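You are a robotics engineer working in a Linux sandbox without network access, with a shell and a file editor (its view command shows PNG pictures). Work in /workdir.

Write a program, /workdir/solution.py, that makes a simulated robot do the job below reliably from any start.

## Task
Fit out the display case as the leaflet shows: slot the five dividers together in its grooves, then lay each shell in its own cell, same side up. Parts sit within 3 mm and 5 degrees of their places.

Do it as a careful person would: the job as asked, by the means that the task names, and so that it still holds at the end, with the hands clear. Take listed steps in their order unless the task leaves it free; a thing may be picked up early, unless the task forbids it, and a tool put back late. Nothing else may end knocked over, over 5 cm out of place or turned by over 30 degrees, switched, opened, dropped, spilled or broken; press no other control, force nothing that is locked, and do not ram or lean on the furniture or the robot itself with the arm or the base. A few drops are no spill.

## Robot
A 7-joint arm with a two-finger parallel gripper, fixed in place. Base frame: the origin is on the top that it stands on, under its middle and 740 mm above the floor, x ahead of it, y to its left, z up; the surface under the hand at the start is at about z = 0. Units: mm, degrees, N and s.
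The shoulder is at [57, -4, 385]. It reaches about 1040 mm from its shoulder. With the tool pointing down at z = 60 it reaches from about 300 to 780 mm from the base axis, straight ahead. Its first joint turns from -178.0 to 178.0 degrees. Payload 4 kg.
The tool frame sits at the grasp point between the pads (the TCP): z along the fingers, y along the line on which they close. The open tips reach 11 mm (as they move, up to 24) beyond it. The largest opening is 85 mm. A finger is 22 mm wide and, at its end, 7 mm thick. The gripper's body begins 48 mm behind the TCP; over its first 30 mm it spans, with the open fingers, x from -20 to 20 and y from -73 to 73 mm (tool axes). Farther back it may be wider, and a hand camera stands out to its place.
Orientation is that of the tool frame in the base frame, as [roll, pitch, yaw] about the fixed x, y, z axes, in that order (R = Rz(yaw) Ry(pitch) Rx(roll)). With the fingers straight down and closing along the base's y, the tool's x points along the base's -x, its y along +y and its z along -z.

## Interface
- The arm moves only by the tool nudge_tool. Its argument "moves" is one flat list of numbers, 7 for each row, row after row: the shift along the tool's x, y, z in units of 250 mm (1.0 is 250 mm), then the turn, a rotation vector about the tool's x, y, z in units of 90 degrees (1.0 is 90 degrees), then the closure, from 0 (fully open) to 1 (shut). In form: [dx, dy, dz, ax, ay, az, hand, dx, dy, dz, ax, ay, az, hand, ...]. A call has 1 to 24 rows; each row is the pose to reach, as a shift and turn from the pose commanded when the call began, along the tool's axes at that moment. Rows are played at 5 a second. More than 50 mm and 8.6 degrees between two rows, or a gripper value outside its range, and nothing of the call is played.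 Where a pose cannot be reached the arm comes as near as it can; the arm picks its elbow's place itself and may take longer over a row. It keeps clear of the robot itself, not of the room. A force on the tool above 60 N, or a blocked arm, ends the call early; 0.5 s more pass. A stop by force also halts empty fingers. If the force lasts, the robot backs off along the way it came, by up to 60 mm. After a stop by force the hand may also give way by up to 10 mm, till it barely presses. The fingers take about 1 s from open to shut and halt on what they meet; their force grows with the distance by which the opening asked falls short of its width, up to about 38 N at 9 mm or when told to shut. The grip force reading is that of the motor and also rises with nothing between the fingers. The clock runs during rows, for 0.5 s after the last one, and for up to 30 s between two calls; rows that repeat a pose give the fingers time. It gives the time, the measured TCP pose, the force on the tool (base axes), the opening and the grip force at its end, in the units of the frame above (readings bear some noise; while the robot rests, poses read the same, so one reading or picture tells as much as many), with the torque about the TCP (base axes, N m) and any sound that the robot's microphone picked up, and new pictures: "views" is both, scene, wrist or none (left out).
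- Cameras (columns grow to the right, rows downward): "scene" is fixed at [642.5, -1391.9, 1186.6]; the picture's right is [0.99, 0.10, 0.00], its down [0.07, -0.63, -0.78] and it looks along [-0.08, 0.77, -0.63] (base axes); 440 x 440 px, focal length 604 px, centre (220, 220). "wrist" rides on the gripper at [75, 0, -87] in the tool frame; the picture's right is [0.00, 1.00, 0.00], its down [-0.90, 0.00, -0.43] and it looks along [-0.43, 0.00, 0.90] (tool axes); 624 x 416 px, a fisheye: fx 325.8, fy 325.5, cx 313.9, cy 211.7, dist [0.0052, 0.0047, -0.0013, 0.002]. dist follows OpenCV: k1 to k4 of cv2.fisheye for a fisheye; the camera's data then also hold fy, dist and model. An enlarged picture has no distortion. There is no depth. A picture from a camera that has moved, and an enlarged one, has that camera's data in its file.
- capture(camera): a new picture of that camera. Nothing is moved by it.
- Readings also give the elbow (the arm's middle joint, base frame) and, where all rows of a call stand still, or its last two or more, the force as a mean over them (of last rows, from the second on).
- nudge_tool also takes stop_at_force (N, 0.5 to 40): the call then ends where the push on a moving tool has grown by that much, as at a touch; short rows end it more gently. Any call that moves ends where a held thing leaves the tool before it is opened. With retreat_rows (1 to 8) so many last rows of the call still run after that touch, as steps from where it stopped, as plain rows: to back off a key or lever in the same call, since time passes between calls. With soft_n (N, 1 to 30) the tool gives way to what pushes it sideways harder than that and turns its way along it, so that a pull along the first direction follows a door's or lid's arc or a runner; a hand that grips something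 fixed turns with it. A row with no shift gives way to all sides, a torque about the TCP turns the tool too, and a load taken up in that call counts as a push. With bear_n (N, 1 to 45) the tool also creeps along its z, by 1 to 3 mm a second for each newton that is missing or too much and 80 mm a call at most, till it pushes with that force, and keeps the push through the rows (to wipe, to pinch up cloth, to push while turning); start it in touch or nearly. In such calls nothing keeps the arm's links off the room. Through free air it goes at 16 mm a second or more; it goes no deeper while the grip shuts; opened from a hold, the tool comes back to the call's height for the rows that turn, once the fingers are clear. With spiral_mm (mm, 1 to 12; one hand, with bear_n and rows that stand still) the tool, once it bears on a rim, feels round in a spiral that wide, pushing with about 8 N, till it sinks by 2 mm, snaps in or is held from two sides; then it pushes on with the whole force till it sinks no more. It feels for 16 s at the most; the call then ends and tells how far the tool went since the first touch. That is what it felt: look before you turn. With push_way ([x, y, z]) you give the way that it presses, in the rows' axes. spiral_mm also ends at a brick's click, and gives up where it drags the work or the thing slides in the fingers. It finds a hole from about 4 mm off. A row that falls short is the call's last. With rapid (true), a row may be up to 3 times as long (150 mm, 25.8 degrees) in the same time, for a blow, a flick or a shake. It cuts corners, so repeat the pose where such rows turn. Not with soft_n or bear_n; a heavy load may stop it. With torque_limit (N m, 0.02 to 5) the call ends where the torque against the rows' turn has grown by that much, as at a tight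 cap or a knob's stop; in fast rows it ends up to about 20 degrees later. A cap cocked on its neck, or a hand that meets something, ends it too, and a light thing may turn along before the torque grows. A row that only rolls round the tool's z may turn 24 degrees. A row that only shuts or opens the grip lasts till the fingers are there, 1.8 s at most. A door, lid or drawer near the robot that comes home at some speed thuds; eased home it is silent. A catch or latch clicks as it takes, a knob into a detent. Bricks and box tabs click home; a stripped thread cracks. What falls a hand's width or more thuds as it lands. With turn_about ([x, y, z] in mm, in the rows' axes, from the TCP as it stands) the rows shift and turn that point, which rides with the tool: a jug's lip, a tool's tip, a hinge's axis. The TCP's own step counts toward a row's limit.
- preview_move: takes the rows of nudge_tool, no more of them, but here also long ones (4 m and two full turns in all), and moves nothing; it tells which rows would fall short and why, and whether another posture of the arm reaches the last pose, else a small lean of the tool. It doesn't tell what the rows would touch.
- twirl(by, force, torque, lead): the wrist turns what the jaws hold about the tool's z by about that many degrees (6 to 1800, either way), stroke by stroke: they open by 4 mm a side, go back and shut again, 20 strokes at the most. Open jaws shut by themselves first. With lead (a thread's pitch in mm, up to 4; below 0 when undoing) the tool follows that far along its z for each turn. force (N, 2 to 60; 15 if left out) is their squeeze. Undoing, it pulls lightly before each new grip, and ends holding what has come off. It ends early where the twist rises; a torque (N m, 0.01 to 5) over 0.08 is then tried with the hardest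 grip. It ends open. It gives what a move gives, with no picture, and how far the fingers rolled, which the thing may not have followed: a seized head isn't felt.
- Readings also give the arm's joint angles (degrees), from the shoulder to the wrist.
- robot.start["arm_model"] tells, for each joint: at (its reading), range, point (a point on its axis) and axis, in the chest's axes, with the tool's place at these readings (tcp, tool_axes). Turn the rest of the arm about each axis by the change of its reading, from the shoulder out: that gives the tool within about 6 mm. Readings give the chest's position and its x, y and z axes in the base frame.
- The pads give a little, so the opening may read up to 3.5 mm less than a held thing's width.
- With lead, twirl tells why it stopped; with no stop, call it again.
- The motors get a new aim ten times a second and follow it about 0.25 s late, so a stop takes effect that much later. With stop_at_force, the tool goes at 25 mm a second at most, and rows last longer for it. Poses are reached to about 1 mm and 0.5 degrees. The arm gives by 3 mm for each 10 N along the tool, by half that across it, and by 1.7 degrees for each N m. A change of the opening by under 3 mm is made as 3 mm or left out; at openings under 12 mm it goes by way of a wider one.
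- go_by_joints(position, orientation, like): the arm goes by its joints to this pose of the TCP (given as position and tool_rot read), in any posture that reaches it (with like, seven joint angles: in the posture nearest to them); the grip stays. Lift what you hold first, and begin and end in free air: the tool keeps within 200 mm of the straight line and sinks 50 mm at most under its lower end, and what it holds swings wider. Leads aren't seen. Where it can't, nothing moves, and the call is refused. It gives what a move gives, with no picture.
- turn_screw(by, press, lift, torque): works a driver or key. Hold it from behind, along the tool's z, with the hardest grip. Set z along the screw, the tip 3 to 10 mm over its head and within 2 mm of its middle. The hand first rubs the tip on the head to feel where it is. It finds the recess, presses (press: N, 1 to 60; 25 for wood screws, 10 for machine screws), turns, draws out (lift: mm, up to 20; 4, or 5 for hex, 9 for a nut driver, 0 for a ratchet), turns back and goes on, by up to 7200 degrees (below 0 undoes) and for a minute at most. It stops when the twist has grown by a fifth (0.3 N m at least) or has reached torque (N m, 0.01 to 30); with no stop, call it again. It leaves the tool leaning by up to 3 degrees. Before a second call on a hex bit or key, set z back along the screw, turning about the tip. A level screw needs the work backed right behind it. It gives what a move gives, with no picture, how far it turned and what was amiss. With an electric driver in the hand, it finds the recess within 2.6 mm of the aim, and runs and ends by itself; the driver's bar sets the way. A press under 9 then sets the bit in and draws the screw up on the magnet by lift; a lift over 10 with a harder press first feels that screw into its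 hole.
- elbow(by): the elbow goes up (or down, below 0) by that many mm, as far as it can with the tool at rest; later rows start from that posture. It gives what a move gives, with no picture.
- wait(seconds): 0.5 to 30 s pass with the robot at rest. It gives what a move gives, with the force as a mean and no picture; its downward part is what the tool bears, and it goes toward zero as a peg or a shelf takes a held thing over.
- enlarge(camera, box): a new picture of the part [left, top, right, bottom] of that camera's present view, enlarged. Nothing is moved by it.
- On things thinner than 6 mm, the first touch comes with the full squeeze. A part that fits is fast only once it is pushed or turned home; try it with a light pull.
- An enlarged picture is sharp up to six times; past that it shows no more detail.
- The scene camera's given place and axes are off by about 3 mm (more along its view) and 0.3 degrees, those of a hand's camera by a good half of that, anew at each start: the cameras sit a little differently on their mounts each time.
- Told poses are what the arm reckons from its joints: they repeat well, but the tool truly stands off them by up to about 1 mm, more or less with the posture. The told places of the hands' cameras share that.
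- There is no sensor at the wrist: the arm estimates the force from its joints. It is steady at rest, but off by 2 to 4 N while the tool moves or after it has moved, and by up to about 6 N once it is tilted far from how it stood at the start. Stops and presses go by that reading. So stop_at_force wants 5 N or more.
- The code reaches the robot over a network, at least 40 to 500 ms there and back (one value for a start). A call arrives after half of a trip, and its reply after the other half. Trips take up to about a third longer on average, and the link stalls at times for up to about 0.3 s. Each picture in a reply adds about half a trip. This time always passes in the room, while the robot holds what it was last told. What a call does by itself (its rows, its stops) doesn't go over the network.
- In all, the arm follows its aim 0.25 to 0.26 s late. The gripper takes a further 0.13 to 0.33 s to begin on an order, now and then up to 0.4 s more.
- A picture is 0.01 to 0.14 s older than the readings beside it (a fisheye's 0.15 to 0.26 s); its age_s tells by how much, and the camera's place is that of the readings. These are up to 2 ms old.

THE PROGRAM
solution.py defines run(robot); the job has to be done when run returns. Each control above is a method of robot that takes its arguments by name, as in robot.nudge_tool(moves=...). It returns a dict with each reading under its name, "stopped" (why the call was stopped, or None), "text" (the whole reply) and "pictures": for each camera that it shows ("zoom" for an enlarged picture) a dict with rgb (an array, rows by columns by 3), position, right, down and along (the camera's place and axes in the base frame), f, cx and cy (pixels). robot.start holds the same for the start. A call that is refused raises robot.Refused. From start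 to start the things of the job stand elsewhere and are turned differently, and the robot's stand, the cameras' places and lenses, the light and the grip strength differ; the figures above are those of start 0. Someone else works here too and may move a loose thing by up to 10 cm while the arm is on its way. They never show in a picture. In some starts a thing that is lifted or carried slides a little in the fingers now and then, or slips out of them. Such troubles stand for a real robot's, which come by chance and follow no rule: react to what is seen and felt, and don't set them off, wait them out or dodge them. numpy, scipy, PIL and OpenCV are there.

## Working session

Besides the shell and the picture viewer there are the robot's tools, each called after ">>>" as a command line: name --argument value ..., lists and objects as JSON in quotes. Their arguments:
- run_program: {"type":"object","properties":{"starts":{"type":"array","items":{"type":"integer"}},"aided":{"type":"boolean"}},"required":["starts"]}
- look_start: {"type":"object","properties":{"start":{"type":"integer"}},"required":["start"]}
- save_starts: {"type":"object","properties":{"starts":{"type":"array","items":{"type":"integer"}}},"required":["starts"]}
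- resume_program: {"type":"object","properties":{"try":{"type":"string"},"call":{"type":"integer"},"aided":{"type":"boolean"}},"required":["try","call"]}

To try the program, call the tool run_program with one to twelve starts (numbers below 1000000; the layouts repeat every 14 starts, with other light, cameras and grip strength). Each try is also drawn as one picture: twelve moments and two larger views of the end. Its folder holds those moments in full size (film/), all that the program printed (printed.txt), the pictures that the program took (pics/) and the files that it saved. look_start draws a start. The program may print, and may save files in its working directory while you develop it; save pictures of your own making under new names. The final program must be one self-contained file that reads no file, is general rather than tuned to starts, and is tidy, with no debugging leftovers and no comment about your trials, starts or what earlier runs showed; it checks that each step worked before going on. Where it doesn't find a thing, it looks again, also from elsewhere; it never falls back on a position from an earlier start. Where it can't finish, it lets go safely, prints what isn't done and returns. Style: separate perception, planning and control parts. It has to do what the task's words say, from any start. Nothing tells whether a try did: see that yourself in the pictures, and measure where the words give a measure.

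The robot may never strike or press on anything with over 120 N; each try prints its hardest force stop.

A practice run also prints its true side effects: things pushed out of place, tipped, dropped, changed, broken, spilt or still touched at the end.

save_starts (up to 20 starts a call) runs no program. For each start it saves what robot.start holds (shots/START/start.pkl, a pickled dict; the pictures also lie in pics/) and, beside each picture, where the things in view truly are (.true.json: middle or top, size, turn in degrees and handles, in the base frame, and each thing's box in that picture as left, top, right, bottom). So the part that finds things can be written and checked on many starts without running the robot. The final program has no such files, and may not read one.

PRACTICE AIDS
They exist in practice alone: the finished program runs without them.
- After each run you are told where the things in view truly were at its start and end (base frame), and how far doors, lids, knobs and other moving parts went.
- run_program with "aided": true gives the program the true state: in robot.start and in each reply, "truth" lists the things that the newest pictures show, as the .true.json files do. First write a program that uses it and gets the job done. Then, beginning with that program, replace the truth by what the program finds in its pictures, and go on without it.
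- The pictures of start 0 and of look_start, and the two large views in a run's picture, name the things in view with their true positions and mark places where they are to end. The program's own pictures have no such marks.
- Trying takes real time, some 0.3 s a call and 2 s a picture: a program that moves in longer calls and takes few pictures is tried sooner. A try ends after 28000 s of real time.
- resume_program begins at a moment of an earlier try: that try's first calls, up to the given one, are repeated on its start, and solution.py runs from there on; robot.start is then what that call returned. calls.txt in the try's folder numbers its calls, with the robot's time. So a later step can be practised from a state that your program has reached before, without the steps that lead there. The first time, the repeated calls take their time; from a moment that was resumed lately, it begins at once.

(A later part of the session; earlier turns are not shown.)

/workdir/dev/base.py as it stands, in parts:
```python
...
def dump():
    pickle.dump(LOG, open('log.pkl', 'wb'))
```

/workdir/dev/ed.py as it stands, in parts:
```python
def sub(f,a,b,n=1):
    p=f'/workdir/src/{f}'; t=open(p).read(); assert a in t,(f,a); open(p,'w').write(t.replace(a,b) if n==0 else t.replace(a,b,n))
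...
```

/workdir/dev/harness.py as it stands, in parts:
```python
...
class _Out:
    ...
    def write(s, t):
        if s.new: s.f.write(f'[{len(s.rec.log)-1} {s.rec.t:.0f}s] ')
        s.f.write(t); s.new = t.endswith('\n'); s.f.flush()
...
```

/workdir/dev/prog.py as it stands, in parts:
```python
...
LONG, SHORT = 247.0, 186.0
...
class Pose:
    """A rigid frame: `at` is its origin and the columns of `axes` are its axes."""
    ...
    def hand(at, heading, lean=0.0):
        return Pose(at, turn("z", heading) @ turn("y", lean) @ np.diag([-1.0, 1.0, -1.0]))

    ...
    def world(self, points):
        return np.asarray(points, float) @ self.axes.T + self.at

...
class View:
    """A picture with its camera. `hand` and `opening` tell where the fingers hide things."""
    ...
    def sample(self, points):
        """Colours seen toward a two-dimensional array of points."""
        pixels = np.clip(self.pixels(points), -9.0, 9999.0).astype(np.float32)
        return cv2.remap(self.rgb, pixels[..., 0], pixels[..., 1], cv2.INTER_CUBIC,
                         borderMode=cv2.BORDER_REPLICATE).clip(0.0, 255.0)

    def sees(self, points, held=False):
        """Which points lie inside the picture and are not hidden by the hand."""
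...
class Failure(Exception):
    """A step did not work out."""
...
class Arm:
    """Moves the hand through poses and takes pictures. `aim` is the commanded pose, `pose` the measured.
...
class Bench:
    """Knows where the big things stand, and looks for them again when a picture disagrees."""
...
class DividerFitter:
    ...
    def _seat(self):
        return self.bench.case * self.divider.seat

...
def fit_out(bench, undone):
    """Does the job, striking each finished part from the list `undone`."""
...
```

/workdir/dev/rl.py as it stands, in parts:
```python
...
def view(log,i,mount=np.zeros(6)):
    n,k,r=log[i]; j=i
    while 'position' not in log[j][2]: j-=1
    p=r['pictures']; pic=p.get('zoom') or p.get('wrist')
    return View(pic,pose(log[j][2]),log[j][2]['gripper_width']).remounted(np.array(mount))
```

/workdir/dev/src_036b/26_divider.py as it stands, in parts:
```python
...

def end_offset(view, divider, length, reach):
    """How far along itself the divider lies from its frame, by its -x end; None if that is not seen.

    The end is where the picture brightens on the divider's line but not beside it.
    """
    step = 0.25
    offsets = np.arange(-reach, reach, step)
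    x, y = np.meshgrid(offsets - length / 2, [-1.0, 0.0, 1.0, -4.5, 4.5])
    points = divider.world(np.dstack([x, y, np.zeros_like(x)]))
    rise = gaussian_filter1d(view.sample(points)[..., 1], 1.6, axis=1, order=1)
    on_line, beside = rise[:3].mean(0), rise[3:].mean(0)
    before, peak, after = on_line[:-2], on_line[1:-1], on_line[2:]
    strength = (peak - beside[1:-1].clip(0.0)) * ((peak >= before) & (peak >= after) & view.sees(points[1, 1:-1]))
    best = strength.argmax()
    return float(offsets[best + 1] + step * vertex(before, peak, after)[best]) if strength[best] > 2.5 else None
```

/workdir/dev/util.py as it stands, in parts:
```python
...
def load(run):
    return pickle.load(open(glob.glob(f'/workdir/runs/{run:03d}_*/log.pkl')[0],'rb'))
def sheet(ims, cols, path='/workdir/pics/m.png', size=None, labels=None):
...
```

```bash
cd /workdir; cat src/70_dividers.py
```

```text
# ---------------------------------------------------------------------------------------------
# Control: dividers
# ---------------------------------------------------------------------------------------------

DIVIDER_OPENING = 17.0


class DividerFitter:
    """Brings one divider from the rack into its grooves.

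    It is in the hand (`hold` is its frame there), astray (about `lost_at`), on the table (`stood`) or in the rack.
    `blocked` holds the grips to which the arm did not get through.
    """

    def __init__(self, bench, divider):
        self.bench, self.arm, self.divider = bench, bench.arm, divider
        self.hold = self.lost_at = self.stood = None
        self.blocked = set()

    def fit(self):
        for _ in range(16):
            try:
                if self._holding():
                    self._put_down()
                elif self.lost_at is not None:
                    self._find()
                elif self._take():
                    self._insert()
            except Failure as failure:
                print(f"{self.divider.name}: {failure}")
            if self.divider in self.bench.seated:
                return True
        return False

    def _holding(self):
        if self.hold is not None and not self.arm.is_holding:
            self._lose((self.arm.pose * self.hold).at)
        return self.hold is not None

    def _lose(self, point):
        self.hold, self.lost_at = None, point
        self.bench.racked.discard(self.divider)

    def _grip(self, frame):
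        self.arm.open_to(0.0)
        self.hold, self.lost_at = squared_in_jaws(self.arm.pose.inverse() * frame), None
        self.blocked.clear()
        self.bench.racked.discard(self.divider)

    def _let_go(self, gap):
        """Opens the jaws and rises. Until it is seen or known to stand, the divider counts as astray."""
        self._lose((self.arm.pose * self.hold).at)
        self.arm.open_to(self.arm.opening + 2 * gap)
        self.arm.travel([self.arm.aim.raised(ABOVE_ALL)], 20.0)

    def _lift(self, way):
        self.arm.travel(way[2:3], 10.0)
        self.arm.travel(way[1::-1], 25.0)
        if not self._holding():
            raise Failure("the fingers missed it")

    def _seat(self):
        return self.bench.case * self.divider.seat

    def _place(self):
        return self.stood or self.bench.rack * self.divider.slot

    def _way_down(self, frame, grip):
        return way_down(divider_grip(frame, *grip), frame, self.divider.length, DRAW if grip[0] >= 70.0 else 0.0)

    def _choose_grip(self):
        grips, place = FITTING_GRIPS[self.divider.length] + FETCHING_GRIPS, self._place()
        for grip in sorted(grips, key=lambda g: (g in self.blocked, not is_comfortable(divider_grip(place, *g)))):
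            if self.arm.can_reach(self._way_down(place, grip)):
                return grip
        raise Failure("it is out of reach")

    def _take(self):
        """Lifts the divider from where it stands; True if the grip will do for fitting it."""
        arm, bench, length = self.arm, self.bench, self.divider.length
        bench.go_to_hub(self._place().yaw)
        arm.open_to(DIVIDER_OPENING)
        grip = self._choose_grip()
        print('DIVIDER', self.divider.name, grip, sidestep(self._place(), length).round())  #D
        arm.travel(self._way_down(self._place(), grip)[:1])
        view = arm.look()
        if not (self.stood or bench.refit_rack(view)):
            bench.go_to_hub(bench.rack.yaw)
            bench.overview()
            raise Failure("the rack is not where it was")
        frame, support = fit_divider(view, self._place(), length, 2.0)
        way = self._way_down(frame, grip)
        if support > 0.5:
            if not arm.venture(way[1:3]):
                self.blocked.add(grip)
                raise Failure("the arm can't get down to it")
            frame, support = fit_divider(arm.look(), frame, length, 1.5)
        print('   seen', (self._place().inverse() * frame).at.round(1), round(support, 2), arm.joints)  #D
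        way = self._way_down(frame, grip)
        if support > 0.5 and arm.line(way[2]) and arm.lower_to(way[3], 2.0):
            self._grip(frame)
            self._lift(way)
            return grip in FITTING_GRIPS[length]
        if arm.cramped:
            self.blocked.add(grip)
        else:
            self._lose(frame.at)
        if arm.aim.at[2] < way[1].at[2]:
            arm.travel(way[2::-1], 25.0)
        raise Failure("the arm can't get down to it" if arm.cramped else "it doesn't stand where it did")

    def _find(self):
        """Looks for the divider and takes it, unless it has fallen into its own grooves or its own clips."""
        bench, length = self.bench, self.divider.length
        bench.go_to_hub(bench.case.yaw - 90.0)
        self.arm.open_to(FULL_OPENING)
        frame = bench.find_stray(self.divider, self.lost_at)
        print('STRAY', (frame * MIDDLE).at.round(1), round(frame.yaw, 1), frame.axes[2].round(2))  #D
        slot = bench.rack * self.divider.slot
        slot = slot * Pose([slot.local(frame.at)[0], 0.0, 0.0])
        if is_in_grooves(frame, self._seat(), length, DIVIDER_HEIGHT if length == SHORT else ENTERED):
            bench.seated.add(self.divider)
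        elif is_in_grooves(frame, slot, length, 5.0):
            self.stood, self.lost_at = slot, None
        else:
            self.lost_at = frame.at
            self._fetch_stray(frame)

    def _fetch_stray(self, frame):
        arm, bench, length = self.arm, self.bench, self.divider.length
        bench.go_to_hub(bench.case.yaw - 90.0)
        grips = list(islice(stray_grips(frame, length, bench.leaflet, bench.obstacles()), 120))
        for draw, (hand, opening) in product((0.0, DRAW), grips):
            way = way_down(hand, frame, length, draw)
            if arm.can_reach(way):
                break
        else:
            raise Failure("the fingers can't get at it")
        print('   stray grip', frame.local(hand.at).round(), round(opening, 1))  #D
        arm.open_to(opening)
        if not arm.venture(way[:3]):
            raise Failure("the arm can't get down to it")
        if not arm.touch_down(hand, 8.0):
            arm.travel(way[2::-1], 25.0)
            raise Failure("the fingers met something on their way down")
        self._grip(frame)
        print('   stray gripped', arm.opening, arm.force, (arm.pose.at - hand.at).round(1))  #D
        self._lift(way)

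    def _put_down(self):
        """Puts the held divider where it can be taken with a better grip."""
        by_faces = abs(self.hold.axes[1, 1]) > 0.5
        if by_faces != (self.arm.opening < 2 * DIVIDER_THICKNESS):
            self._lay_flat()
        elif by_faces:
            self._stand_on_table()
        else:
            self._turn_upright()

    def _carry_to(self, hands):
        """Brings the hand to the easiest of these poses, and lowers the held divider till it rests."""
        arm = self.arm
        hand = min(hands, key=lambda each: (not is_comfortable(each), abs(wrap(each.heading - arm.aim.heading))))
        arm.rise_to(CLEAR_HEIGHT + 10.0)
        arm.raise_elbow()
        way = [hand.raised(CLEAR_HEIGHT + 10.0 - hand.at[2])]
        if arm.cramped or abs(wrap(hand.heading - arm.aim.heading)) > 40.0 or not arm.can_reach(way + [hand]):
            self.bench.go_to_hub(hand.heading, TURNING_HEIGHT)
            way.insert(0, hand.raised(TURNING_HEIGHT - hand.at[2]))
        arm.travel(way)
        if not self.bench.refit_case(arm.look(), 2.0):
            self.bench.overview()
            raise Failure("the case is not where it was")
        arm.travel([hand.raised(15.0)])
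        if not arm.touch_down(hand.raised(-6.0), 18.0, 0.0):
            raise Failure("it met something on its way down")
        print('   rested', (arm.pose.at - hand.at).round(1), arm.force)  #D

    def _stand_on_table(self):
        place = self.bench.case * REGRIP_PLACE
        self._carry_to(level_hands(place, self.hold))
        self._let_go(6.0)
        self.stood, self.lost_at = place, None

    def _lay_flat(self):
        """For a divider that has rolled in the jaws: let go slanting, it comes to lie flat however it is held."""
        places = [rolled(self.bench.case * REGRIP_PLACE, roll) for roll in (35.0, 125.0)]
        self._carry_to([hand for place in places for hand in level_hands(place, self.hold)])
        self._let_go(15.0)

    def _turn_upright(self):
        """Lays the flat divider on the front panel and takes it again from the front, by its faces."""
        arm, bench, length = self.arm, self.bench, self.divider.length
        for end, heading in product((1, -1), (0.0, 180.0)):
            frame = on_panel(bench.case, length, end)
            hand, slanted = side_grip(frame, length, heading)
            way = [Pose.hand(hand.at + 100.0 * UP, hand.heading), hand * Pose([0.0, 0.0, -50.0])]
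            if arm.can_reach(way + [hand]):
                break
        else:
            raise Failure("the front panel is out of reach")
        print('   panel', end, heading)  #D
        self._carry_to(level_hands(frame, self.hold))
        self._let_go(5.0)
        arm.open_to(32.0)
        arm.travel(way)
        if not arm.feel_to(hand):
            arm.travel(way[::-1])
            raise Failure("the fingers met something at the front panel")
        self._grip(slanted)
        print('   side gripped', arm.opening, arm.force, arm.joints)  #D
        arm.travel([hand.raised(30.0)], 10.0)
        arm.travel(way[:1])

    def _measure(self, doubt):
        """Measures the case and the held divider in one picture; False if the case has been moved."""
        view, length = self.arm.look(), self.divider.length
        if not self.bench.refit_case(view, doubt, held=True):
            return False
        frame, support = fit_divider(view, self.arm.pose * self.hold, length, 0.5, ANY_CHANGE_OF_TONE)
        offset = end_offset(view, frame, length, 20.0)
        print('   held', ((self.arm.pose * self.hold).inverse() * frame).at.round(2), round(support, 2), offset)  #D
        if support < 0.6 or (offset is None and doubt < 1.0):
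            raise Failure("it has shifted in the fingers")
        self.hold = self.arm.pose.inverse() * frame * Pose([offset or 0.0, 0.0, 0.0])
        return True

    def _hand_above_seat(self, height):
        return self._seat().raised(height) * self.hold.inverse()

    def _insert(self):
        arm, bench, divider = self.arm, self.bench, self.divider
        level = Pose.flat(*bench.case.at[:2], self._place().yaw, DIVIDER_TOP + ABOVE_ALL) * self.hold.inverse()
        arm.travel([level, self._hand_above_seat(ABOVE_ALL)])
        for _ in range(3):
            if self._measure(2.0) and self._line_up():
                break
            bench.overview()
            arm.travel([self._hand_above_seat(ABOVE_ALL)])
        else:
            raise Failure("the case keeps moving")
        hand = arm.aim.raised(-divider.hover)
        if not self._enter_grooves(hand):
            print('   ROCK')  #D
            arm.follow(stirring(hand.raised(ENTERED), 6.0), stop_at_force=20.0)
        if not self._press_home(hand) and divider.length == LONG:
            arm.line(hand.raised(divider.hover + 10.0), 8.0)
            raise Failure("it didn't go into its grooves")
        self._let_go(5.0)
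        frame, support = fit_divider(arm.look(), self._seat(), divider.length, 1.0)
        print('   seated', round(support, 2), misalignment(frame, self._seat(), divider.length).round(2))  #D
        if support < 0.5 or not is_in_grooves(frame, self._seat(), divider.length, ENTERED):
            raise Failure("it hasn't stayed in its grooves")
        bench.seated.add(divider)

    def _enter_grooves(self, hand):
        """Lowers it a little way into its grooves. An end that stays on a wall tips it in the fingers."""
        arm = self.arm
        arrived = arm.lower_to(hand.raised(ENTERED), 2.5, 10.0, 4.0)
        arm.follow([arm.aim])
        offset = end_offset(arm.look(), arm.pose * self.hold, self.divider.length, 20.0)
        print('   entered', arrived, offset, (self._seat().inverse() * arm.pose * self.hold).at.round(1), arm.force)  #D
        return arrived and offset is not None and abs(offset) < 0.6

    def _press_home(self, hand):
        """False if it stays proud. The crossings grip a short divider, so lifting it would pull out the long ones."""
        arm = self.arm
        force = 20.0 if self.divider.length == SHORT else 10.0
        overshoot = 2.0 + 0.3 * force
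        arm.lower_to(hand.raised(-overshoot), overshoot + 1.5, force, 4.0)
        height = self._seat().local((arm.pose * self.hold).at)[2]
        print('   DOWN', round(height, 1), misalignment(arm.pose * self.hold, self._seat(), self.divider.length).round(2), arm.force, arm.joints)  #D
        return height < 2.0

    def _square_up(self):
        """Stands a short divider across the long ones and takes it anew, for it may have sunk in the fingers."""
        arm, place = self.arm, self._seat() * SQUARING_PLACE
        hand = place * self.hold.inverse()
        arm.travel([hand.raised(15.0)])
        if not arm.touch_down(hand.raised(-3.0), 15.0, 0.0):
            raise Failure("it met something above the case")
        print('   squared', (arm.pose.at - hand.at).round(1))  #D
        arm.open_to(DIVIDER_OPENING)
        arm.travel([hand])
        self._grip(place)
        arm.travel([hand.raised(4.0)])

    def _line_up(self):
        """Brings the divider just above its grooves and in line with them; False if the case has been moved."""
        arm, hover = self.arm, self.divider.hover
        if self.divider.length == SHORT:
            self._square_up()
        else:
            arm.travel([self._hand_above_seat(hover + 15.0)])
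        if not arm.lower_to(self._hand_above_seat(hover), 1.0):
            raise Failure("it met something above the case")
        for _ in range(6):
            self._settle()
            if not self._measure(0.8):
                return False
            along, across, ends = misalignment(arm.pose * self.hold, self._seat(), self.divider.length)
            print('   error', round(along, 2), round(across, 2), round(ends, 2))  #D
            if along < 0.45 and across + ends < 0.4:
                break
        return True

    def _settle(self):
        """The joints come to rest a little off their aim, so step away and back until they rest well."""
        arm, seat = self.arm, self._seat()
        wanted = goal = self._hand_above_seat(self.divider.hover)
        for step in range(10):
            along, across, ends = misalignment(arm.pose * self.hold, seat, self.divider.length)
            if along < 0.35 and across + ends < 0.3:
                return
            if step > 0:
                goal = goal.shifted(0.3 * (wanted.at - arm.pose.at) * [1, 1, 0])
            if step > 0 and ends > 0.2:
                goal = goal.swung(0.3 * wrap(wanted.heading - arm.pose.heading), goal.at)
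            size = (1.4 + 0.15 * step) * (-1) ** step
            away = goal.swung(size, goal.at) if ends > 0.2 else goal.shifted(seat.axes @ [size, 0.8 * size, 0.0])
            if not arm.follow([away, goal, goal]):
                raise Failure("the arm stopped above the case")


def press_crossings(bench):
    """Presses every crossing flush; False if one stays proud."""
    arm = bench.arm
    for force in (15.0, 25.0, 40.0, 40.0):
        try:
            bench.go_to_hub(bench.case.yaw - 90.0)
            if not bench.refit_case(arm.look(), 2.0):
                bench.overview()
            heights = [press(arm, bench.case, crossing, force) for crossing in CROSSINGS]
            if max(heights) < 1.5:
                return True
            for crossing, height in zip(CROSSINGS, heights):
                if height > 9.0:
                    ease_in(arm, bench.case, crossing, height)
        except Failure as failure:
            print(f"pressing the crossings: {failure}")
    return False


def press(arm, case, crossing, force):
    """Presses on a crossing with shut fingertips; gives the height by which it stays proud."""
    hand = fingertips_at(case.world(crossing), case.yaw - 90.0, 0.0, 0.0)
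    if arm.closure < 1.0:
        arm.open_to(0.0)
    arm.travel([hand.raised(DIVIDER_HEIGHT + 3.0)])
    arm.lower_to(hand.raised(-2.0 - 0.3 * force), 3.5 + 0.3 * force, force, 3.0)
    print('   pressed', (arm.pose.at - hand.at).round(1), arm.force)  #D
    height = arm.pose.at[2] - hand.at[2]
    arm.travel([hand.raised(DIVIDER_HEIGHT + 3.0)])
    return height


def ease_in(arm, case, crossing, height):
    """Takes a short divider near an end that rests on the wall, and stirs that end into its groove."""
    near_end = case.world(crossing * [1, 2, 1]) + (height - DIVIDER_HEIGHT / 2) * UP
    hand = fingertips_at(near_end, case.yaw - 90.0, 0.0, DIVIDER_THICKNESS)
    arm.open_to(DIVIDER_OPENING)
    arm.travel([hand.raised(35.0)])
    if arm.lower_to(hand, 2.0):
        arm.open_to(0.0)
        arm.follow(stirring(hand.raised(-1.0), 3.0), stop_at_force=20.0)
        print('   eased', (arm.pose.at - hand.at).round(1), arm.force)  #D
        arm.open_to(DIVIDER_OPENING)
    arm.travel([hand.raised(35.0)])
```

```bash
cd /workdir/dev; cat util.py | head -80; ls ../runs/037_start551/pics | sed -n 20,45p; cat harness.py | head -120
```

```text
import numpy as np, cv2, pickle, json, glob
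def load(run):
    return pickle.load(open(glob.glob(f'/workdir/runs/{run:03d}_*/log.pkl')[0],'rb'))
def sheet(ims, cols, path='/workdir/pics/m.png', size=None, labels=None):
    if size: ims=[cv2.resize(i,(size,int(size*i.shape[0]/i.shape[1])),interpolation=cv2.INTER_AREA if size<i.shape[1] else cv2.INTER_CUBIC) for i in ims]
    ims=[np.dstack([i]*3) if i.ndim==2 else i for i in ims]
    h=max(i.shape[0] for i in ims); w=max(i.shape[1] for i in ims)
    rows=-(-len(ims)//cols); W=np.zeros((rows*h,cols*w,3),np.uint8)
    for k,i in enumerate(ims):
        y,x=(k//cols)*h,(k%cols)*w; W[y:y+i.shape[0],x:x+i.shape[1]]=np.clip(i,0,255)
        if labels: cv2.putText(W,str(labels[k]),(x+4,y+16),0,0.5,(255,255,0),1,cv2.LINE_AA)
    cv2.imwrite(path,W[...,::-1])
def project(pic,P):
    P=np.asarray(P,float); A=np.array([pic['right'],pic['down'],pic['along']]); c=(P-pic['position'])@A.T
    if pic.get('model')=='fisheye':
        r=np.hypot(c[...,0],c[...,1])+1e-9; t=np.arctan2(r,c[...,2]); k=pic['dist']
        d=t*(1+k[0]*t**2+k[1]*t**4+k[2]*t**6+k[3]*t**8)
        return np.stack([pic['f']*d*c[...,0]/r+pic['cx'],pic['fy']*d*c[...,1]/r+pic['cy']],-1)
    return np.stack([pic['f']*c[...,0]/c[...,2]+pic['cx'],pic['f']*c[...,1]/c[...,2]+pic['cy']],-1)
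def ray(pic,uv):
    uv=np.asarray(uv,float); A=np.array([pic['right'],pic['down'],pic['along']])
    x=(uv[...,0]-pic['cx'])/pic['f']; y=(uv[...,1]-pic['cy'])/pic.get('fy',pic['f'])
    if pic.get('model')=='fisheye':
        d=np.hypot(x,y)+1e-12; t=d.copy(); k=pic['dist']
        for _ in range(5): t=d/(1+k[0]*t**2+k[1]*t**4+k[2]*t**6+k[3]*t**8)
        c=np.stack([np.sin(t)*x/d,np.sin(t)*y/d,np.cos(t)],-1)
    else: c=np.stack([x,y,np.ones_like(x)],-1)
    c=c@A; return c/np.linalg.norm(c,axis=-1,keepdims=True)
def hit(pic,uv,z):
    r=ray(pic,uv); return pic['position']+r*((z-pic['position'][2])/r[...,2:3])
def ortho(pic,c,z,hw,hh,res,yaw=0):
    u=np.arange(-hw,hw+1e-6,res); v=np.arange(hh,-hh-1e-6,-res); U,V=np.meshgrid(u,v); a=np.radians(yaw)
    P=np.stack([c[0]+U*np.cos(a)-V*np.sin(a),c[1]+U*np.sin(a)+V*np.cos(a),U*0+z],-1)
    m=project(pic,P).astype(np.float32)
    return cv2.remap(pic['rgb'],m[...,0],m[...,1],cv2.INTER_CUBIC)
030_wrist.png
039_wrist.json
039_wrist.png
045_wrist.json
045_wrist.png
049_wrist.json
049_wrist.png
056_wrist.json
056_wrist.png
064_wrist.json
064_wrist.png
066_wrist.json
066_wrist.png
078_wrist.json
078_wrist.png
092_wrist.json
092_wrist.png
094_wrist.json
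094_wrist.png
103_wrist.json
103_wrist.png
111_wrist.json
111_wrist.png
114_wrist.json
114_wrist.png
119_wrist.json


import pickle, sys, traceback
_run = run
class _Rec:
    def __init__(s, robot):
        s._r = robot; s.start = robot.start; s.Refused = robot.Refused; s.log = [('start', {}, robot.start)]; s.t = 0
    def __getattr__(s, name):
        f = getattr(s._r, name)
        def g(**k):
            try: r = f(**k)
            except s.Refused as e:
                s.log.append((name, k, str(e))); raise
            s.log.append((name, k, r)); s.t = r.get('time_s', s.t); return r
        return g
class _Out:
    def __init__(s, rec): s.f = open('out.txt', 'w'); s.rec = rec; s.new = True
    def write(s, t):
        if s.new: s.f.write(f'[{len(s.rec.log)-1} {s.rec.t:.0f}s] ')
        s.f.write(t); s.new = t.endswith('\n'); s.f.flush()
    def flush(s): pass
def run(robot):
    rec = _Rec(robot); old = sys.stdout; sys.stdout = _Out(rec); np.set_printoptions(suppress=True, linewidth=200)
    try: _run(rec)
    except Exception: print(traceback.format_exc())
    finally:
        sys.stdout = old; pickle.dump(rec.log, open('log.pkl', 'wb'))
    print(''.join(open('out.txt').readlines()[-2:])[-300:])
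```

```bash
cd /workdir/dev; cat rep.sh; cat rl.py; cat replay.py 2>/dev/null | head -80; ls
```

```text
#!/bin/bash
# short report of a run
for d in /workdir/runs/$(printf %03d $1)_start${2:-*}; do echo "== $(basename $d)"
grep -E "^\[[0-9]+ [0-9]+s\] ([a-z]+ [a-z ]+: |survey|giving|not done|done|Traceback|looking|overview failed)|STOP [^s]|STOP stopped in row [0-9]+: the force on the tool p|STOP stopped in row [0-9]+: [^t]|STOP stopped in row [0-9]+: the [^f]|Error|parked" $d/out.txt | cut -c1-170 | head -${N:-14}
grep SHELL $d/out.txt | sed -E 's/.*SHELL \w+ //' | awk '{n=$1; $1=""; a[n]=a[n] $0 ";"; if(!(n in o)){o[n]=++k; r[k]=n}} END{for(i=1;i<=k;i++) printf "%s%s ", substr(r[i],1,4), a[r[i]]; print ""}' | sed -E 's/\[ ?//g; s/ ?\]//g; s/ +/ /g' | cut -c1-900
done
from prog import *
import pickle,glob
np.set_printoptions(suppress=True,linewidth=200)
def L(run,s): return pickle.load(open(glob.glob(f'/workdir/runs/{run:03d}_start{s}/log.pkl')[0],'rb'))
def pose(r): return Pose(r['position'],turn('xyz',r['tool_rot']))
def rv(R): return Rotation.from_matrix(R).as_rotvec(degrees=True)
def view(log,i,mount=np.zeros(6)):
    n,k,r=log[i]; j=i
    while 'position' not in log[j][2]: j-=1
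    p=r['pictures']; pic=p.get('zoom') or p.get('wrist')
    return View(pic,pose(log[j][2]),log[j][2]['gripper_width']).remounted(np.array(mount))
base.py
build.py
calls.py
col.py
drift.py
drop.py
ed.py
exp1.py
exp2.py
exp3.py
exp4.py
fing.py
fits.py
grips.py
harness.py
inj.py
irep.sh
leaf.npy
leaf.py
mktable.py
mktable2.py
old_prog.py
out14.pkl
out7.pkl
outl.py
outl2.py
prog.py
rep.sh
rl.py
sdrop.py
shd.py
shl.py
src_018
src_020
src_023
src_027
src_034
src_036b
srep.sh
st.py
t_acc.py
t_amb.py
t_back.py
t_back2.py
t_bar.py
t_coarse.py
t_cue.py
t_end.py
t_ent.py
t_exp.py
t_fine.py
t_held.py
t_leaf.py
t_ov.py
t_ov2.py
t_peri.py
t_peri2.py
t_peri3.py
t_pl.py
t_rack.py
t_rack2.py
t_shell.py
t_stray.py
t_sup.py
t_txt.py
t_v.py
t_wood.py
t_wood2.py
t_x.py
table.txt
tz.py
util.py
v1.py
v2.py
v3.py
v4.py
v5.py
v6.py
x1.py
x2.py
x3.py
x4.py
y1.py
z1.py
z10.py
z11.py
z12.py
z13.py
z14.py
z2.py
z3.py
z4.py
z5.py
z6.py
z7.py
z8.py
z9.py
```

```bash
cd /workdir/dev; cp prog.py prog037.py; cat > replay.py <<'EOF'
import sys, pickle, glob, io, contextlib, importlib
import numpy as np
P=importlib.import_module('prog037')
class Stop(BaseException): pass
class Refused(Exception): pass
class Fake:
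    Refused=Refused
    def __init__(s,log): s.log=log; s.i=0; s.start=log[0][2]
    def __getattr__(s,name):
        def g(**k):
            s.i+=1
            if s.i>=len(s.log) or s.log[s.i][0]!=name: raise Stop(f'{s.i} {name}')
            n,kk,r=s.log[s.i]
            if 'moves' in k and (len(k['moves'])!=len(kk['moves']) or np.abs(np.subtract(k['moves'],kk['moves'])).max()>0.01): raise Stop(f'{s.i} moves')
            if isinstance(r,str): raise Refused(r)
            return r
        return g
def collect(path):
    log=pickle.load(open(path,'rb')); rob=Fake(log); out=[]
    orig=P.end_offset
    def eo(view,div,length,reach):
        r=orig(view,div,length,reach)
        who=sys._getframe(1); doubt=who.f_locals.get('doubt',0.0); me=who.f_locals['self']
        out.append(dict(call=rob.i,name=me.divider.name,doubt=doubt,length=length,at=div.at,axes=div.axes,res=r,rgb=view.rgb.astype(np.uint8),
             cam=(view.camera.at,view.camera.axes),focal=view.focal,centre=view.centre,fish=view.fisheye,hand=(view.hand.at,view.hand.axes),opening=view.opening,
             seat=(me._seat().at,me._seat().axes),case=(me.bench.case.at,me.bench.case.axes)))
        return r
    P.end_offset=eo
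    def pc(b): raise Stop('end')
    P.press_crossings=pc
    try:
        with contextlib.redirect_stdout(io.StringIO()): P.fit_out(P.Bench(P.Arm(rob)),[p.name for p in P.DIVIDERS+P.SHELLS])
        why='ret'
    except Stop as e: why=str(e)
    except Exception as e: why=repr(e)
    P.end_offset=orig
    return out,why
if __name__=='__main__':
    for d in sys.argv[1:]:
        out,why=collect(d+'/log.pkl'); pickle.dump(out,open(d+'/ends.pkl','wb')); print(d,len(out),why,flush=True)
EOF
time python3 replay.py ../runs/037_start551
```

```text
../runs/037_start551 29 ret
real	0m8.898s
user	0m8.690s
sys	0m0.302s
```

```bash
cd /workdir/dev; (ls -d ../runs/037_start* ../runs/036_start* | xargs python3 replay.py > r1.txt &  ls -d ../runs/034_start* ../runs/035_start* ../runs/033_start* ../runs/032_start* | xargs python3 replay.py > r2.txt; wait); cat r1.txt r2.txt | cut -c9-80 | column -c 200
cat > ends.py <<'EOF'
from rl import *
from util import sheet
def mk(e):
    v=View.__new__(View); v.rgb=e['rgb'].astype(np.float32); v.focal=e['focal']; v.centre=e['centre']; v.fisheye=e['fish']; v.camera=v.told=Pose(*e['cam']); v.hand=Pose(*e['hand']); v.opening=e['opening']
    return v,Pose(e['at'],e['axes'])
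def strip(e,shift=0):
    v,f=mk(e); x,y=np.meshgrid(np.arange(-30,30,0.2)-e['length']/2+shift,np.arange(-12,12,0.2))
    return v.sample(f.world(np.dstack([x,y,0*x])))
def allends(pat='0*'):
    for p in sorted(glob.glob(f'/workdir/runs/{pat}/ends.pkl')):
        for e in pickle.load(open(p,'rb')):
            e['run']=p.split('/')[-2]; yield e
if __name__=='__main__':
    es=[e for e in allends('037_start551') if e['length']==SHORT][:12]
    sheet([strip(e) for e in es],3,size=450,labels=[f"{e['call']} {e['res'] and round(e['res'],1)}" for e in es])
EOF
python3 ends.py
```

```text
bash: column: command not found
```

View /workdir/pics/m.png

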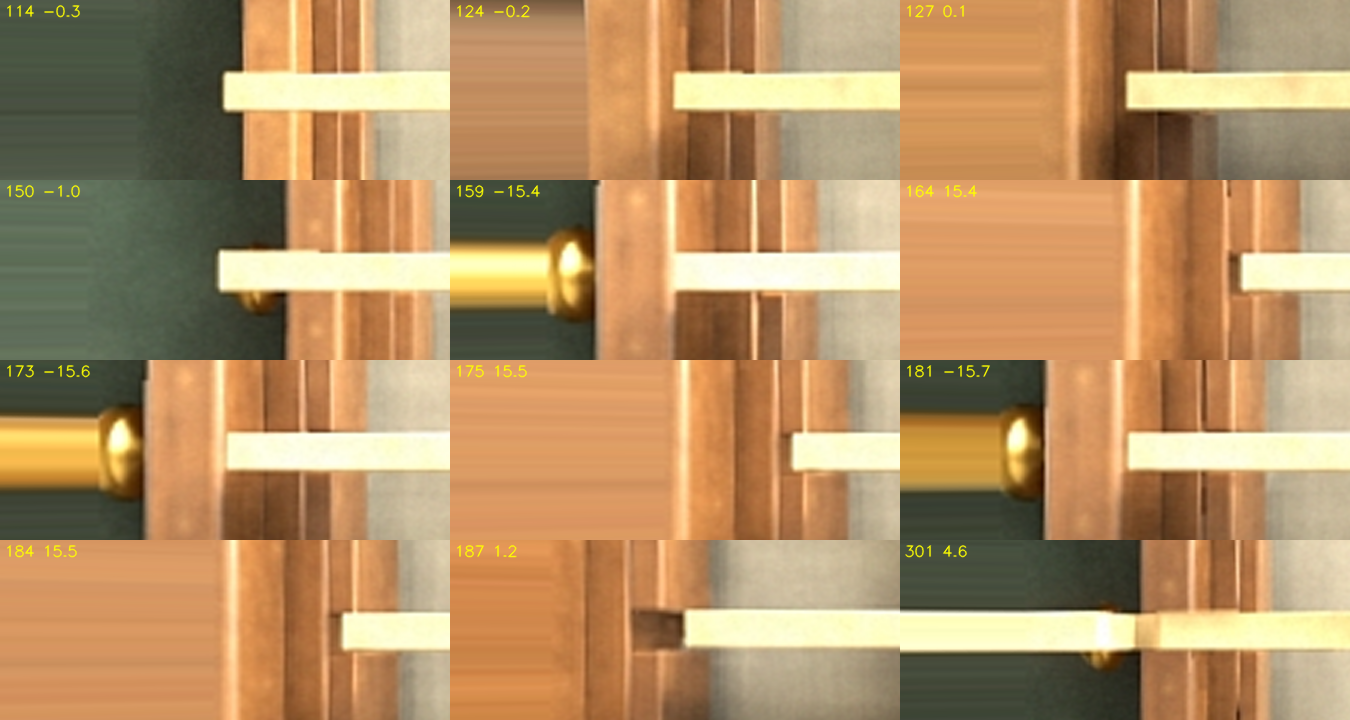

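```bash
cd /workdir/dev; cat r1.txt r2.txt | cut -c9-60 | tr '\n' ';'; echo
cat > t_end2.py <<'EOF'
from ends import *
def end2(view, divider, length, reach, CL=70.0, dbg=False):
    step = 0.1
    offsets = np.arange(-reach, reach + 6.0, step)
    x, y = np.meshgrid(offsets - length / 2, [-1.0, 0.0, 1.0, -4.5, 4.5])
    points = divider.world(np.dstack([x, y, np.zeros_like(x)]))
    colours = view.sample(points)
    on_line, beside = colours[:3].mean(0), colours[3:].mean(0)
    wood = np.median(on_line[offsets > reach], axis=0)
    a = np.linalg.norm(on_line - beside, axis=-1); b = np.linalg.norm(on_line - wood, axis=-1)
    vote = np.clip((b - a) / CL, -1, 1) * view.sees(points[1])
    total = np.cumsum(vote) * step
    best = total.argmax()
    clear = min(total[best] - total[max(best - 30, 0)], total[best] - total[min(best + 30, len(total) - 1)])
    return offsets[best] + step / 2, clear
if __name__=='__main__':
    es=list(allends()); print(len(es))
    R=[]
    for e in es:
        v,f=mk(e); o,c=end2(v,f,e['length'],20.0); e['o'],e['c']=o,c
        R.append((o-(e['res'] if e['res'] is not None else np.nan),c,e['doubt'],e['length']))
    R=np.array(R)
    for d in (2.0,0.8,0.0):
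        for l in (LONG,SHORT):
            r=R[(R[:,2]==d)&(R[:,3]==l)]
            print(d,l,len(r),np.nanpercentile(r[:,0],[1,5,25,50,75,95,99]).round(2),np.percentile(r[:,1],[1,5,25,50]).round(2),np.isnan(r[:,0]).sum())
    bad=[e for e in es if e['res'] is None or abs(e['o']-e['res'])>0.4 or e['c']<1.0]
    print(len(bad)); bad=bad[:40]
    ims=[]
    for e in bad:
        im=strip(e).copy()
        for val,col,rows in ((e['res'],(255,0,0),slice(0,45)),(e['o'],(0,0,255),slice(75,120))):
            if val is not None: im[rows,int(round((val+30)/0.2))]=col
        ims.append(im)
    sheet(ims,5,labels=[f"{e['run'][1:3]}{e['run'][9:]} {e['call']} d{e['doubt']} {e['res'] and round(e['res'],1)} {e['o']:.1f} c{e['c']:.1f}" for e in bad])
EOF
python3 t_end2.py
```

```text
036_start531 18 end;036_start532 19 end;036_start533 19 232 moves;036_start534 21 end;036_start535 19 240 moves;036_start536 23 end;036_start537 18 end;036_start538 4 163 moves;036_start539 16 220 moves;036_start540 18 end;036_start541 21 end;036_start542 20 end;037_start533 22 end;037_start539 19 end;037_start551 29 ret;037_start552 23 end;037_start553 20 end;037_start554 21 end;037_start555 20 end;037_start556 22 end;032_start411 0 16 moves;033_start415 0 18 moves;034_start501 25 end;034_start502 22 end;034_start503 20 end;034_start504 17 end;034_start505 19 end;034_start506 15 199 moves;034_start507 24 end;034_start508 19 end;034_start509 0 76 moves;034_start510 16 end;034_start511 23 end;034_start512 20 end;035_start521 11 183 moves;035_start522 18 end;035_start523 15 end;035_start524 20 end;
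676
2.0 247.0 70 [-0.31 -0.12  0.    0.04  0.08  0.31  2.6 ] [1.56 1.9  2.82 2.88] 2
2.0 186.0 102 [-5.9  -1.94 -0.05 -0.01  0.01  0.07  0.21] [0.67 1.25 2.9  2.92] 0
0.8 247.0 130 [-0.08 -0.06 -0.02  0.02  0.04  0.09  0.16] [2.75 2.82 2.87 2.9 ] 0
0.8 186.0 209 [-16.75  -0.16  -0.07  -0.04  -0.     0.09  15.6 ] [0.19 2.74 2.87 2.9 ] 0
0.0 247.0 70 [-0.19 -0.12  0.    0.05  0.15  0.61  0.77] [2.68 2.72 2.79 2.84] 0
0.0 186.0 95 [-1.29 -0.07 -0.04 -0.01  0.02  0.06  0.1 ] [2.7  2.88 2.91 2.92] 0
31
```

View /workdir/pics/m.png

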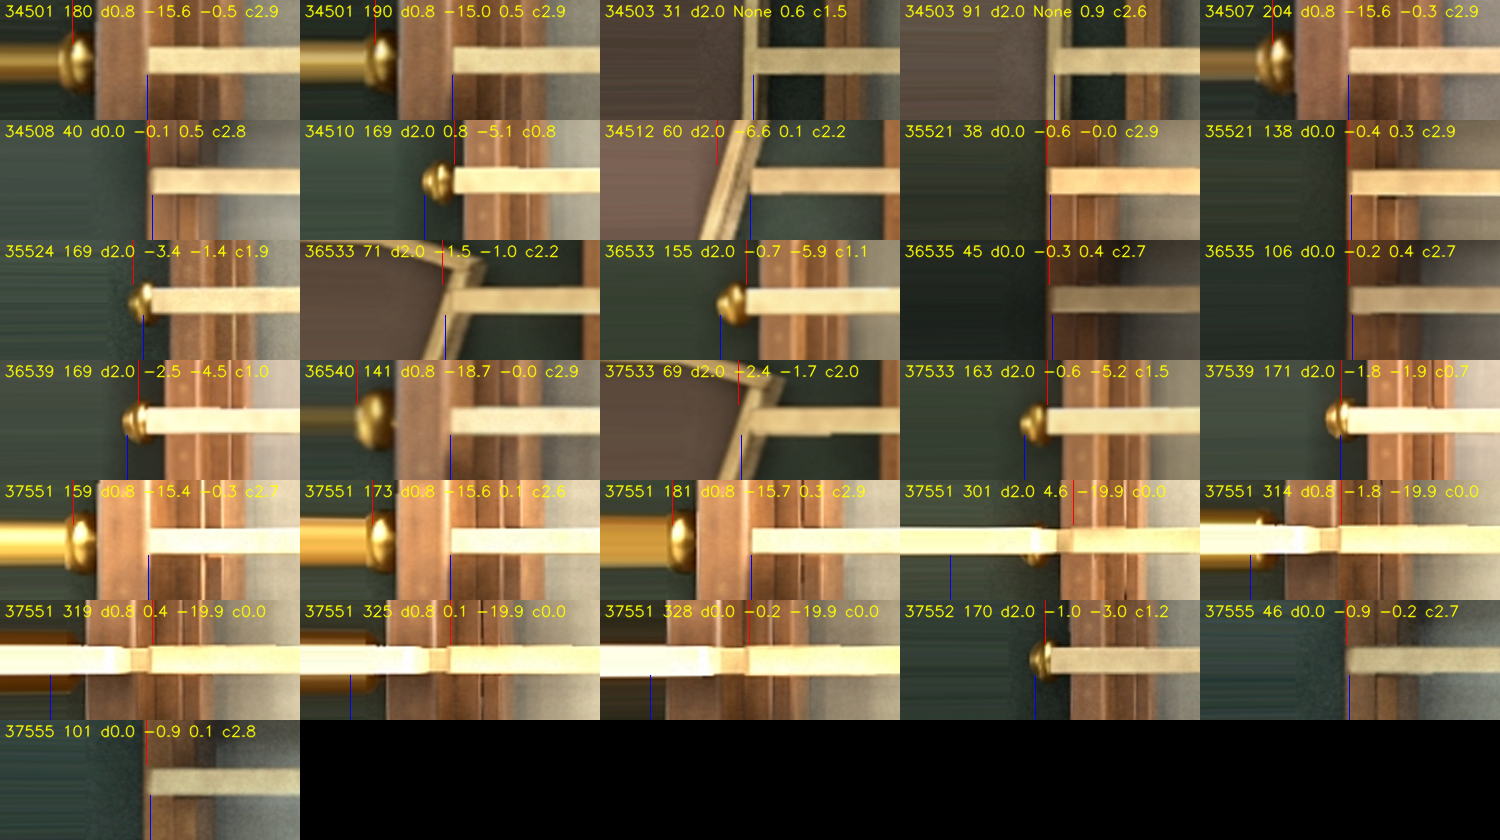

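```bash
cd /workdir/dev; cat ed.py; python3 - <<'EOF'
from ed import *
s=open('/workdir/src/26_divider.py').read()
i=s.index('def end_offset')
s=s[:i]+'''def end_offset(view, divider, length, reach):
    """How far along itself the divider lies from its frame, by its -x end; None if that is not clearly seen.

    Up to the end, the divider's line looks like what lies beside it; from there on it looks like the divider.
    """
    step, probe = 0.1, 30
    offsets = np.arange(-reach, reach + 6.0, step)
    x, y = np.meshgrid(offsets - length / 2, [-1.0, 0.0, 1.0, -4.5, 4.5])
    points = divider.world(np.dstack([x, y, np.zeros_like(x)]))
    colours = view.sample(points)
    on_line, beside = colours[:3].mean(0), colours[3:].mean(0)
    wood = np.median(on_line[offsets > reach], axis=0)
    unlike_wood, unlike_beside = (np.linalg.norm(on_line - other, axis=-1) for other in (wood, beside))
    votes = np.clip((unlike_wood - unlike_beside) / 70.0, -1.0, 1.0) * view.sees(points[1])
    end = np.cumsum(votes).argmax() + 1
    clarity = min(votes[:end][-probe:].sum(), -votes[end:][:probe].sum()) / probe
    return float(offsets[end] - step / 2) if clarity > 0.75 else None
'''
open('/workdir/src/26_divider.py','w').write(s)
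sub('70_dividers.py','''            if along < 0.45 and across + ends < 0.4:
                break
        return True
''','''            if along < 0.45 and across + ends < 0.4:
                break
        if along > 1.5 or across + ends > 1.5:
            raise Failure("it won't line up with its grooves")
        return True
''')
EOF
python3 build.py; cat > t_end3.py <<'EOF'
from ends import *
es=list(allends()); R=[]
for e in es:
    v,f=mk(e); o=end_offset(v,f,e['length'],20.0)
    if o is None or e['res'] is None or abs(o-e['res'])>0.4 or (e['doubt']==0 and abs(o)>0.4): print(e['run'],e['call'],e['doubt'],e['res'] and round(e['res'],2),o and round(o,2))
    R.append((np.nan if o is None else o,e['doubt']))
R=np.array(R); print(np.nanpercentile(R[R[:,1]==0,0],[0,1,5,25,50,75,95,99,100]).round(2))
EOF
python3 t_end3.py
```

```text
def sub(f,a,b,n=1):
    p=f'/workdir/src/{f}'; t=open(p).read(); assert a in t,(f,a); open(p,'w').write(t.replace(a,b) if n==0 else t.replace(a,b,n))
def cut(f,a,b,new):
    p=f'/workdir/src/{f}'; t=open(p).read(); i=t.index(a); j=t.index(b,i) if b else len(t); open(p,'w').write(t[:i]+new+t[j:])
034_start501 180 0.8 -15.62 -0.55
034_start501 190 0.8 -15.03 0.45
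034_start502 32 2.0 0.49 None
034_start502 95 0.0 0.5 0.55
034_start503 31 2.0 None None
034_start503 42 0.0 0.73 0.75
034_start503 91 2.0 None 0.85
034_start503 139 0.0 0.43 0.45
034_start503 162 2.0 -4.89 None
034_start504 168 0.0 -0.38 -0.45
034_start505 63 2.0 -1.91 None
034_start506 88 2.0 -0.65 None
034_start506 106 0.0 0.51 0.55
034_start506 166 2.0 -0.51 None
034_start507 204 0.8 -15.63 -0.35
034_start508 40 0.0 -0.14 0.45
034_start510 39 0.0 -0.49 -0.45
034_start510 169 2.0 0.75 None
034_start511 39 0.0 0.79 0.55
034_start511 197 0.0 -0.43 -0.45
034_start512 60 2.0 -6.62 None
035_start521 38 0.0 -0.65 -0.05
035_start521 138 0.0 -0.44 0.25
035_start524 169 2.0 -3.36 None
036_start531 31 2.0 0.73 None
036_start531 101 2.0 -1.27 None
036_start531 186 2.0 -0.65 None
036_start532 188 0.0 -0.67 -0.75
036_start533 71 2.0 -1.51 None
036_start533 97 0.0 -3.12 -3.15
036_start533 135 0.0 -0.52 -0.55
036_start533 155 2.0 -0.73 None
036_start534 32 2.0 0.28 None
036_start534 86 2.0 1.39 None
036_start534 268 0.0 -0.49 -0.45
036_start535 45 0.0 -0.27 0.35
036_start535 106 0.0 -0.15 0.35
036_start537 170 0.0 -0.44 -0.45
036_start539 45 0.0 0.4 0.45
036_start539 105 0.0 0.71 0.85
036_start539 169 2.0 -2.47 None
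036_start540 40 0.0 0.57 0.45
036_start540 110 0.0 -0.7 -0.65
036_start540 141 0.8 -18.68 -0.05
037_start533 69 2.0 -2.35 None
037_start533 163 2.0 -0.56 None
037_start539 103 0.0 0.5 0.45
037_start539 171 2.0 -1.82 None
037_start551 39 0.0 0.66 0.55
037_start551 159 0.8 -15.38 -0.35
037_start551 173 0.8 -15.56 0.05
037_start551 181 0.8 -15.69 0.25
037_start551 187 0.0 1.19 1.35
037_start551 301 2.0 4.59 None
037_start551 314 0.8 -1.76 None
037_start551 319 0.8 0.36 None
037_start551 325 0.8 0.09 None
037_start551 328 0.0 -0.17 None
037_start552 170 2.0 -1.02 None
037_start553 43 0.0 0.52 0.55
037_start553 225 2.0 -1.32 None
037_start555 46 0.0 -0.87 -0.25
037_start555 101 0.0 -0.89 0.05
[-3.15 -0.69 -0.43 -0.15 -0.05  0.15  0.45  0.79  1.35]
```

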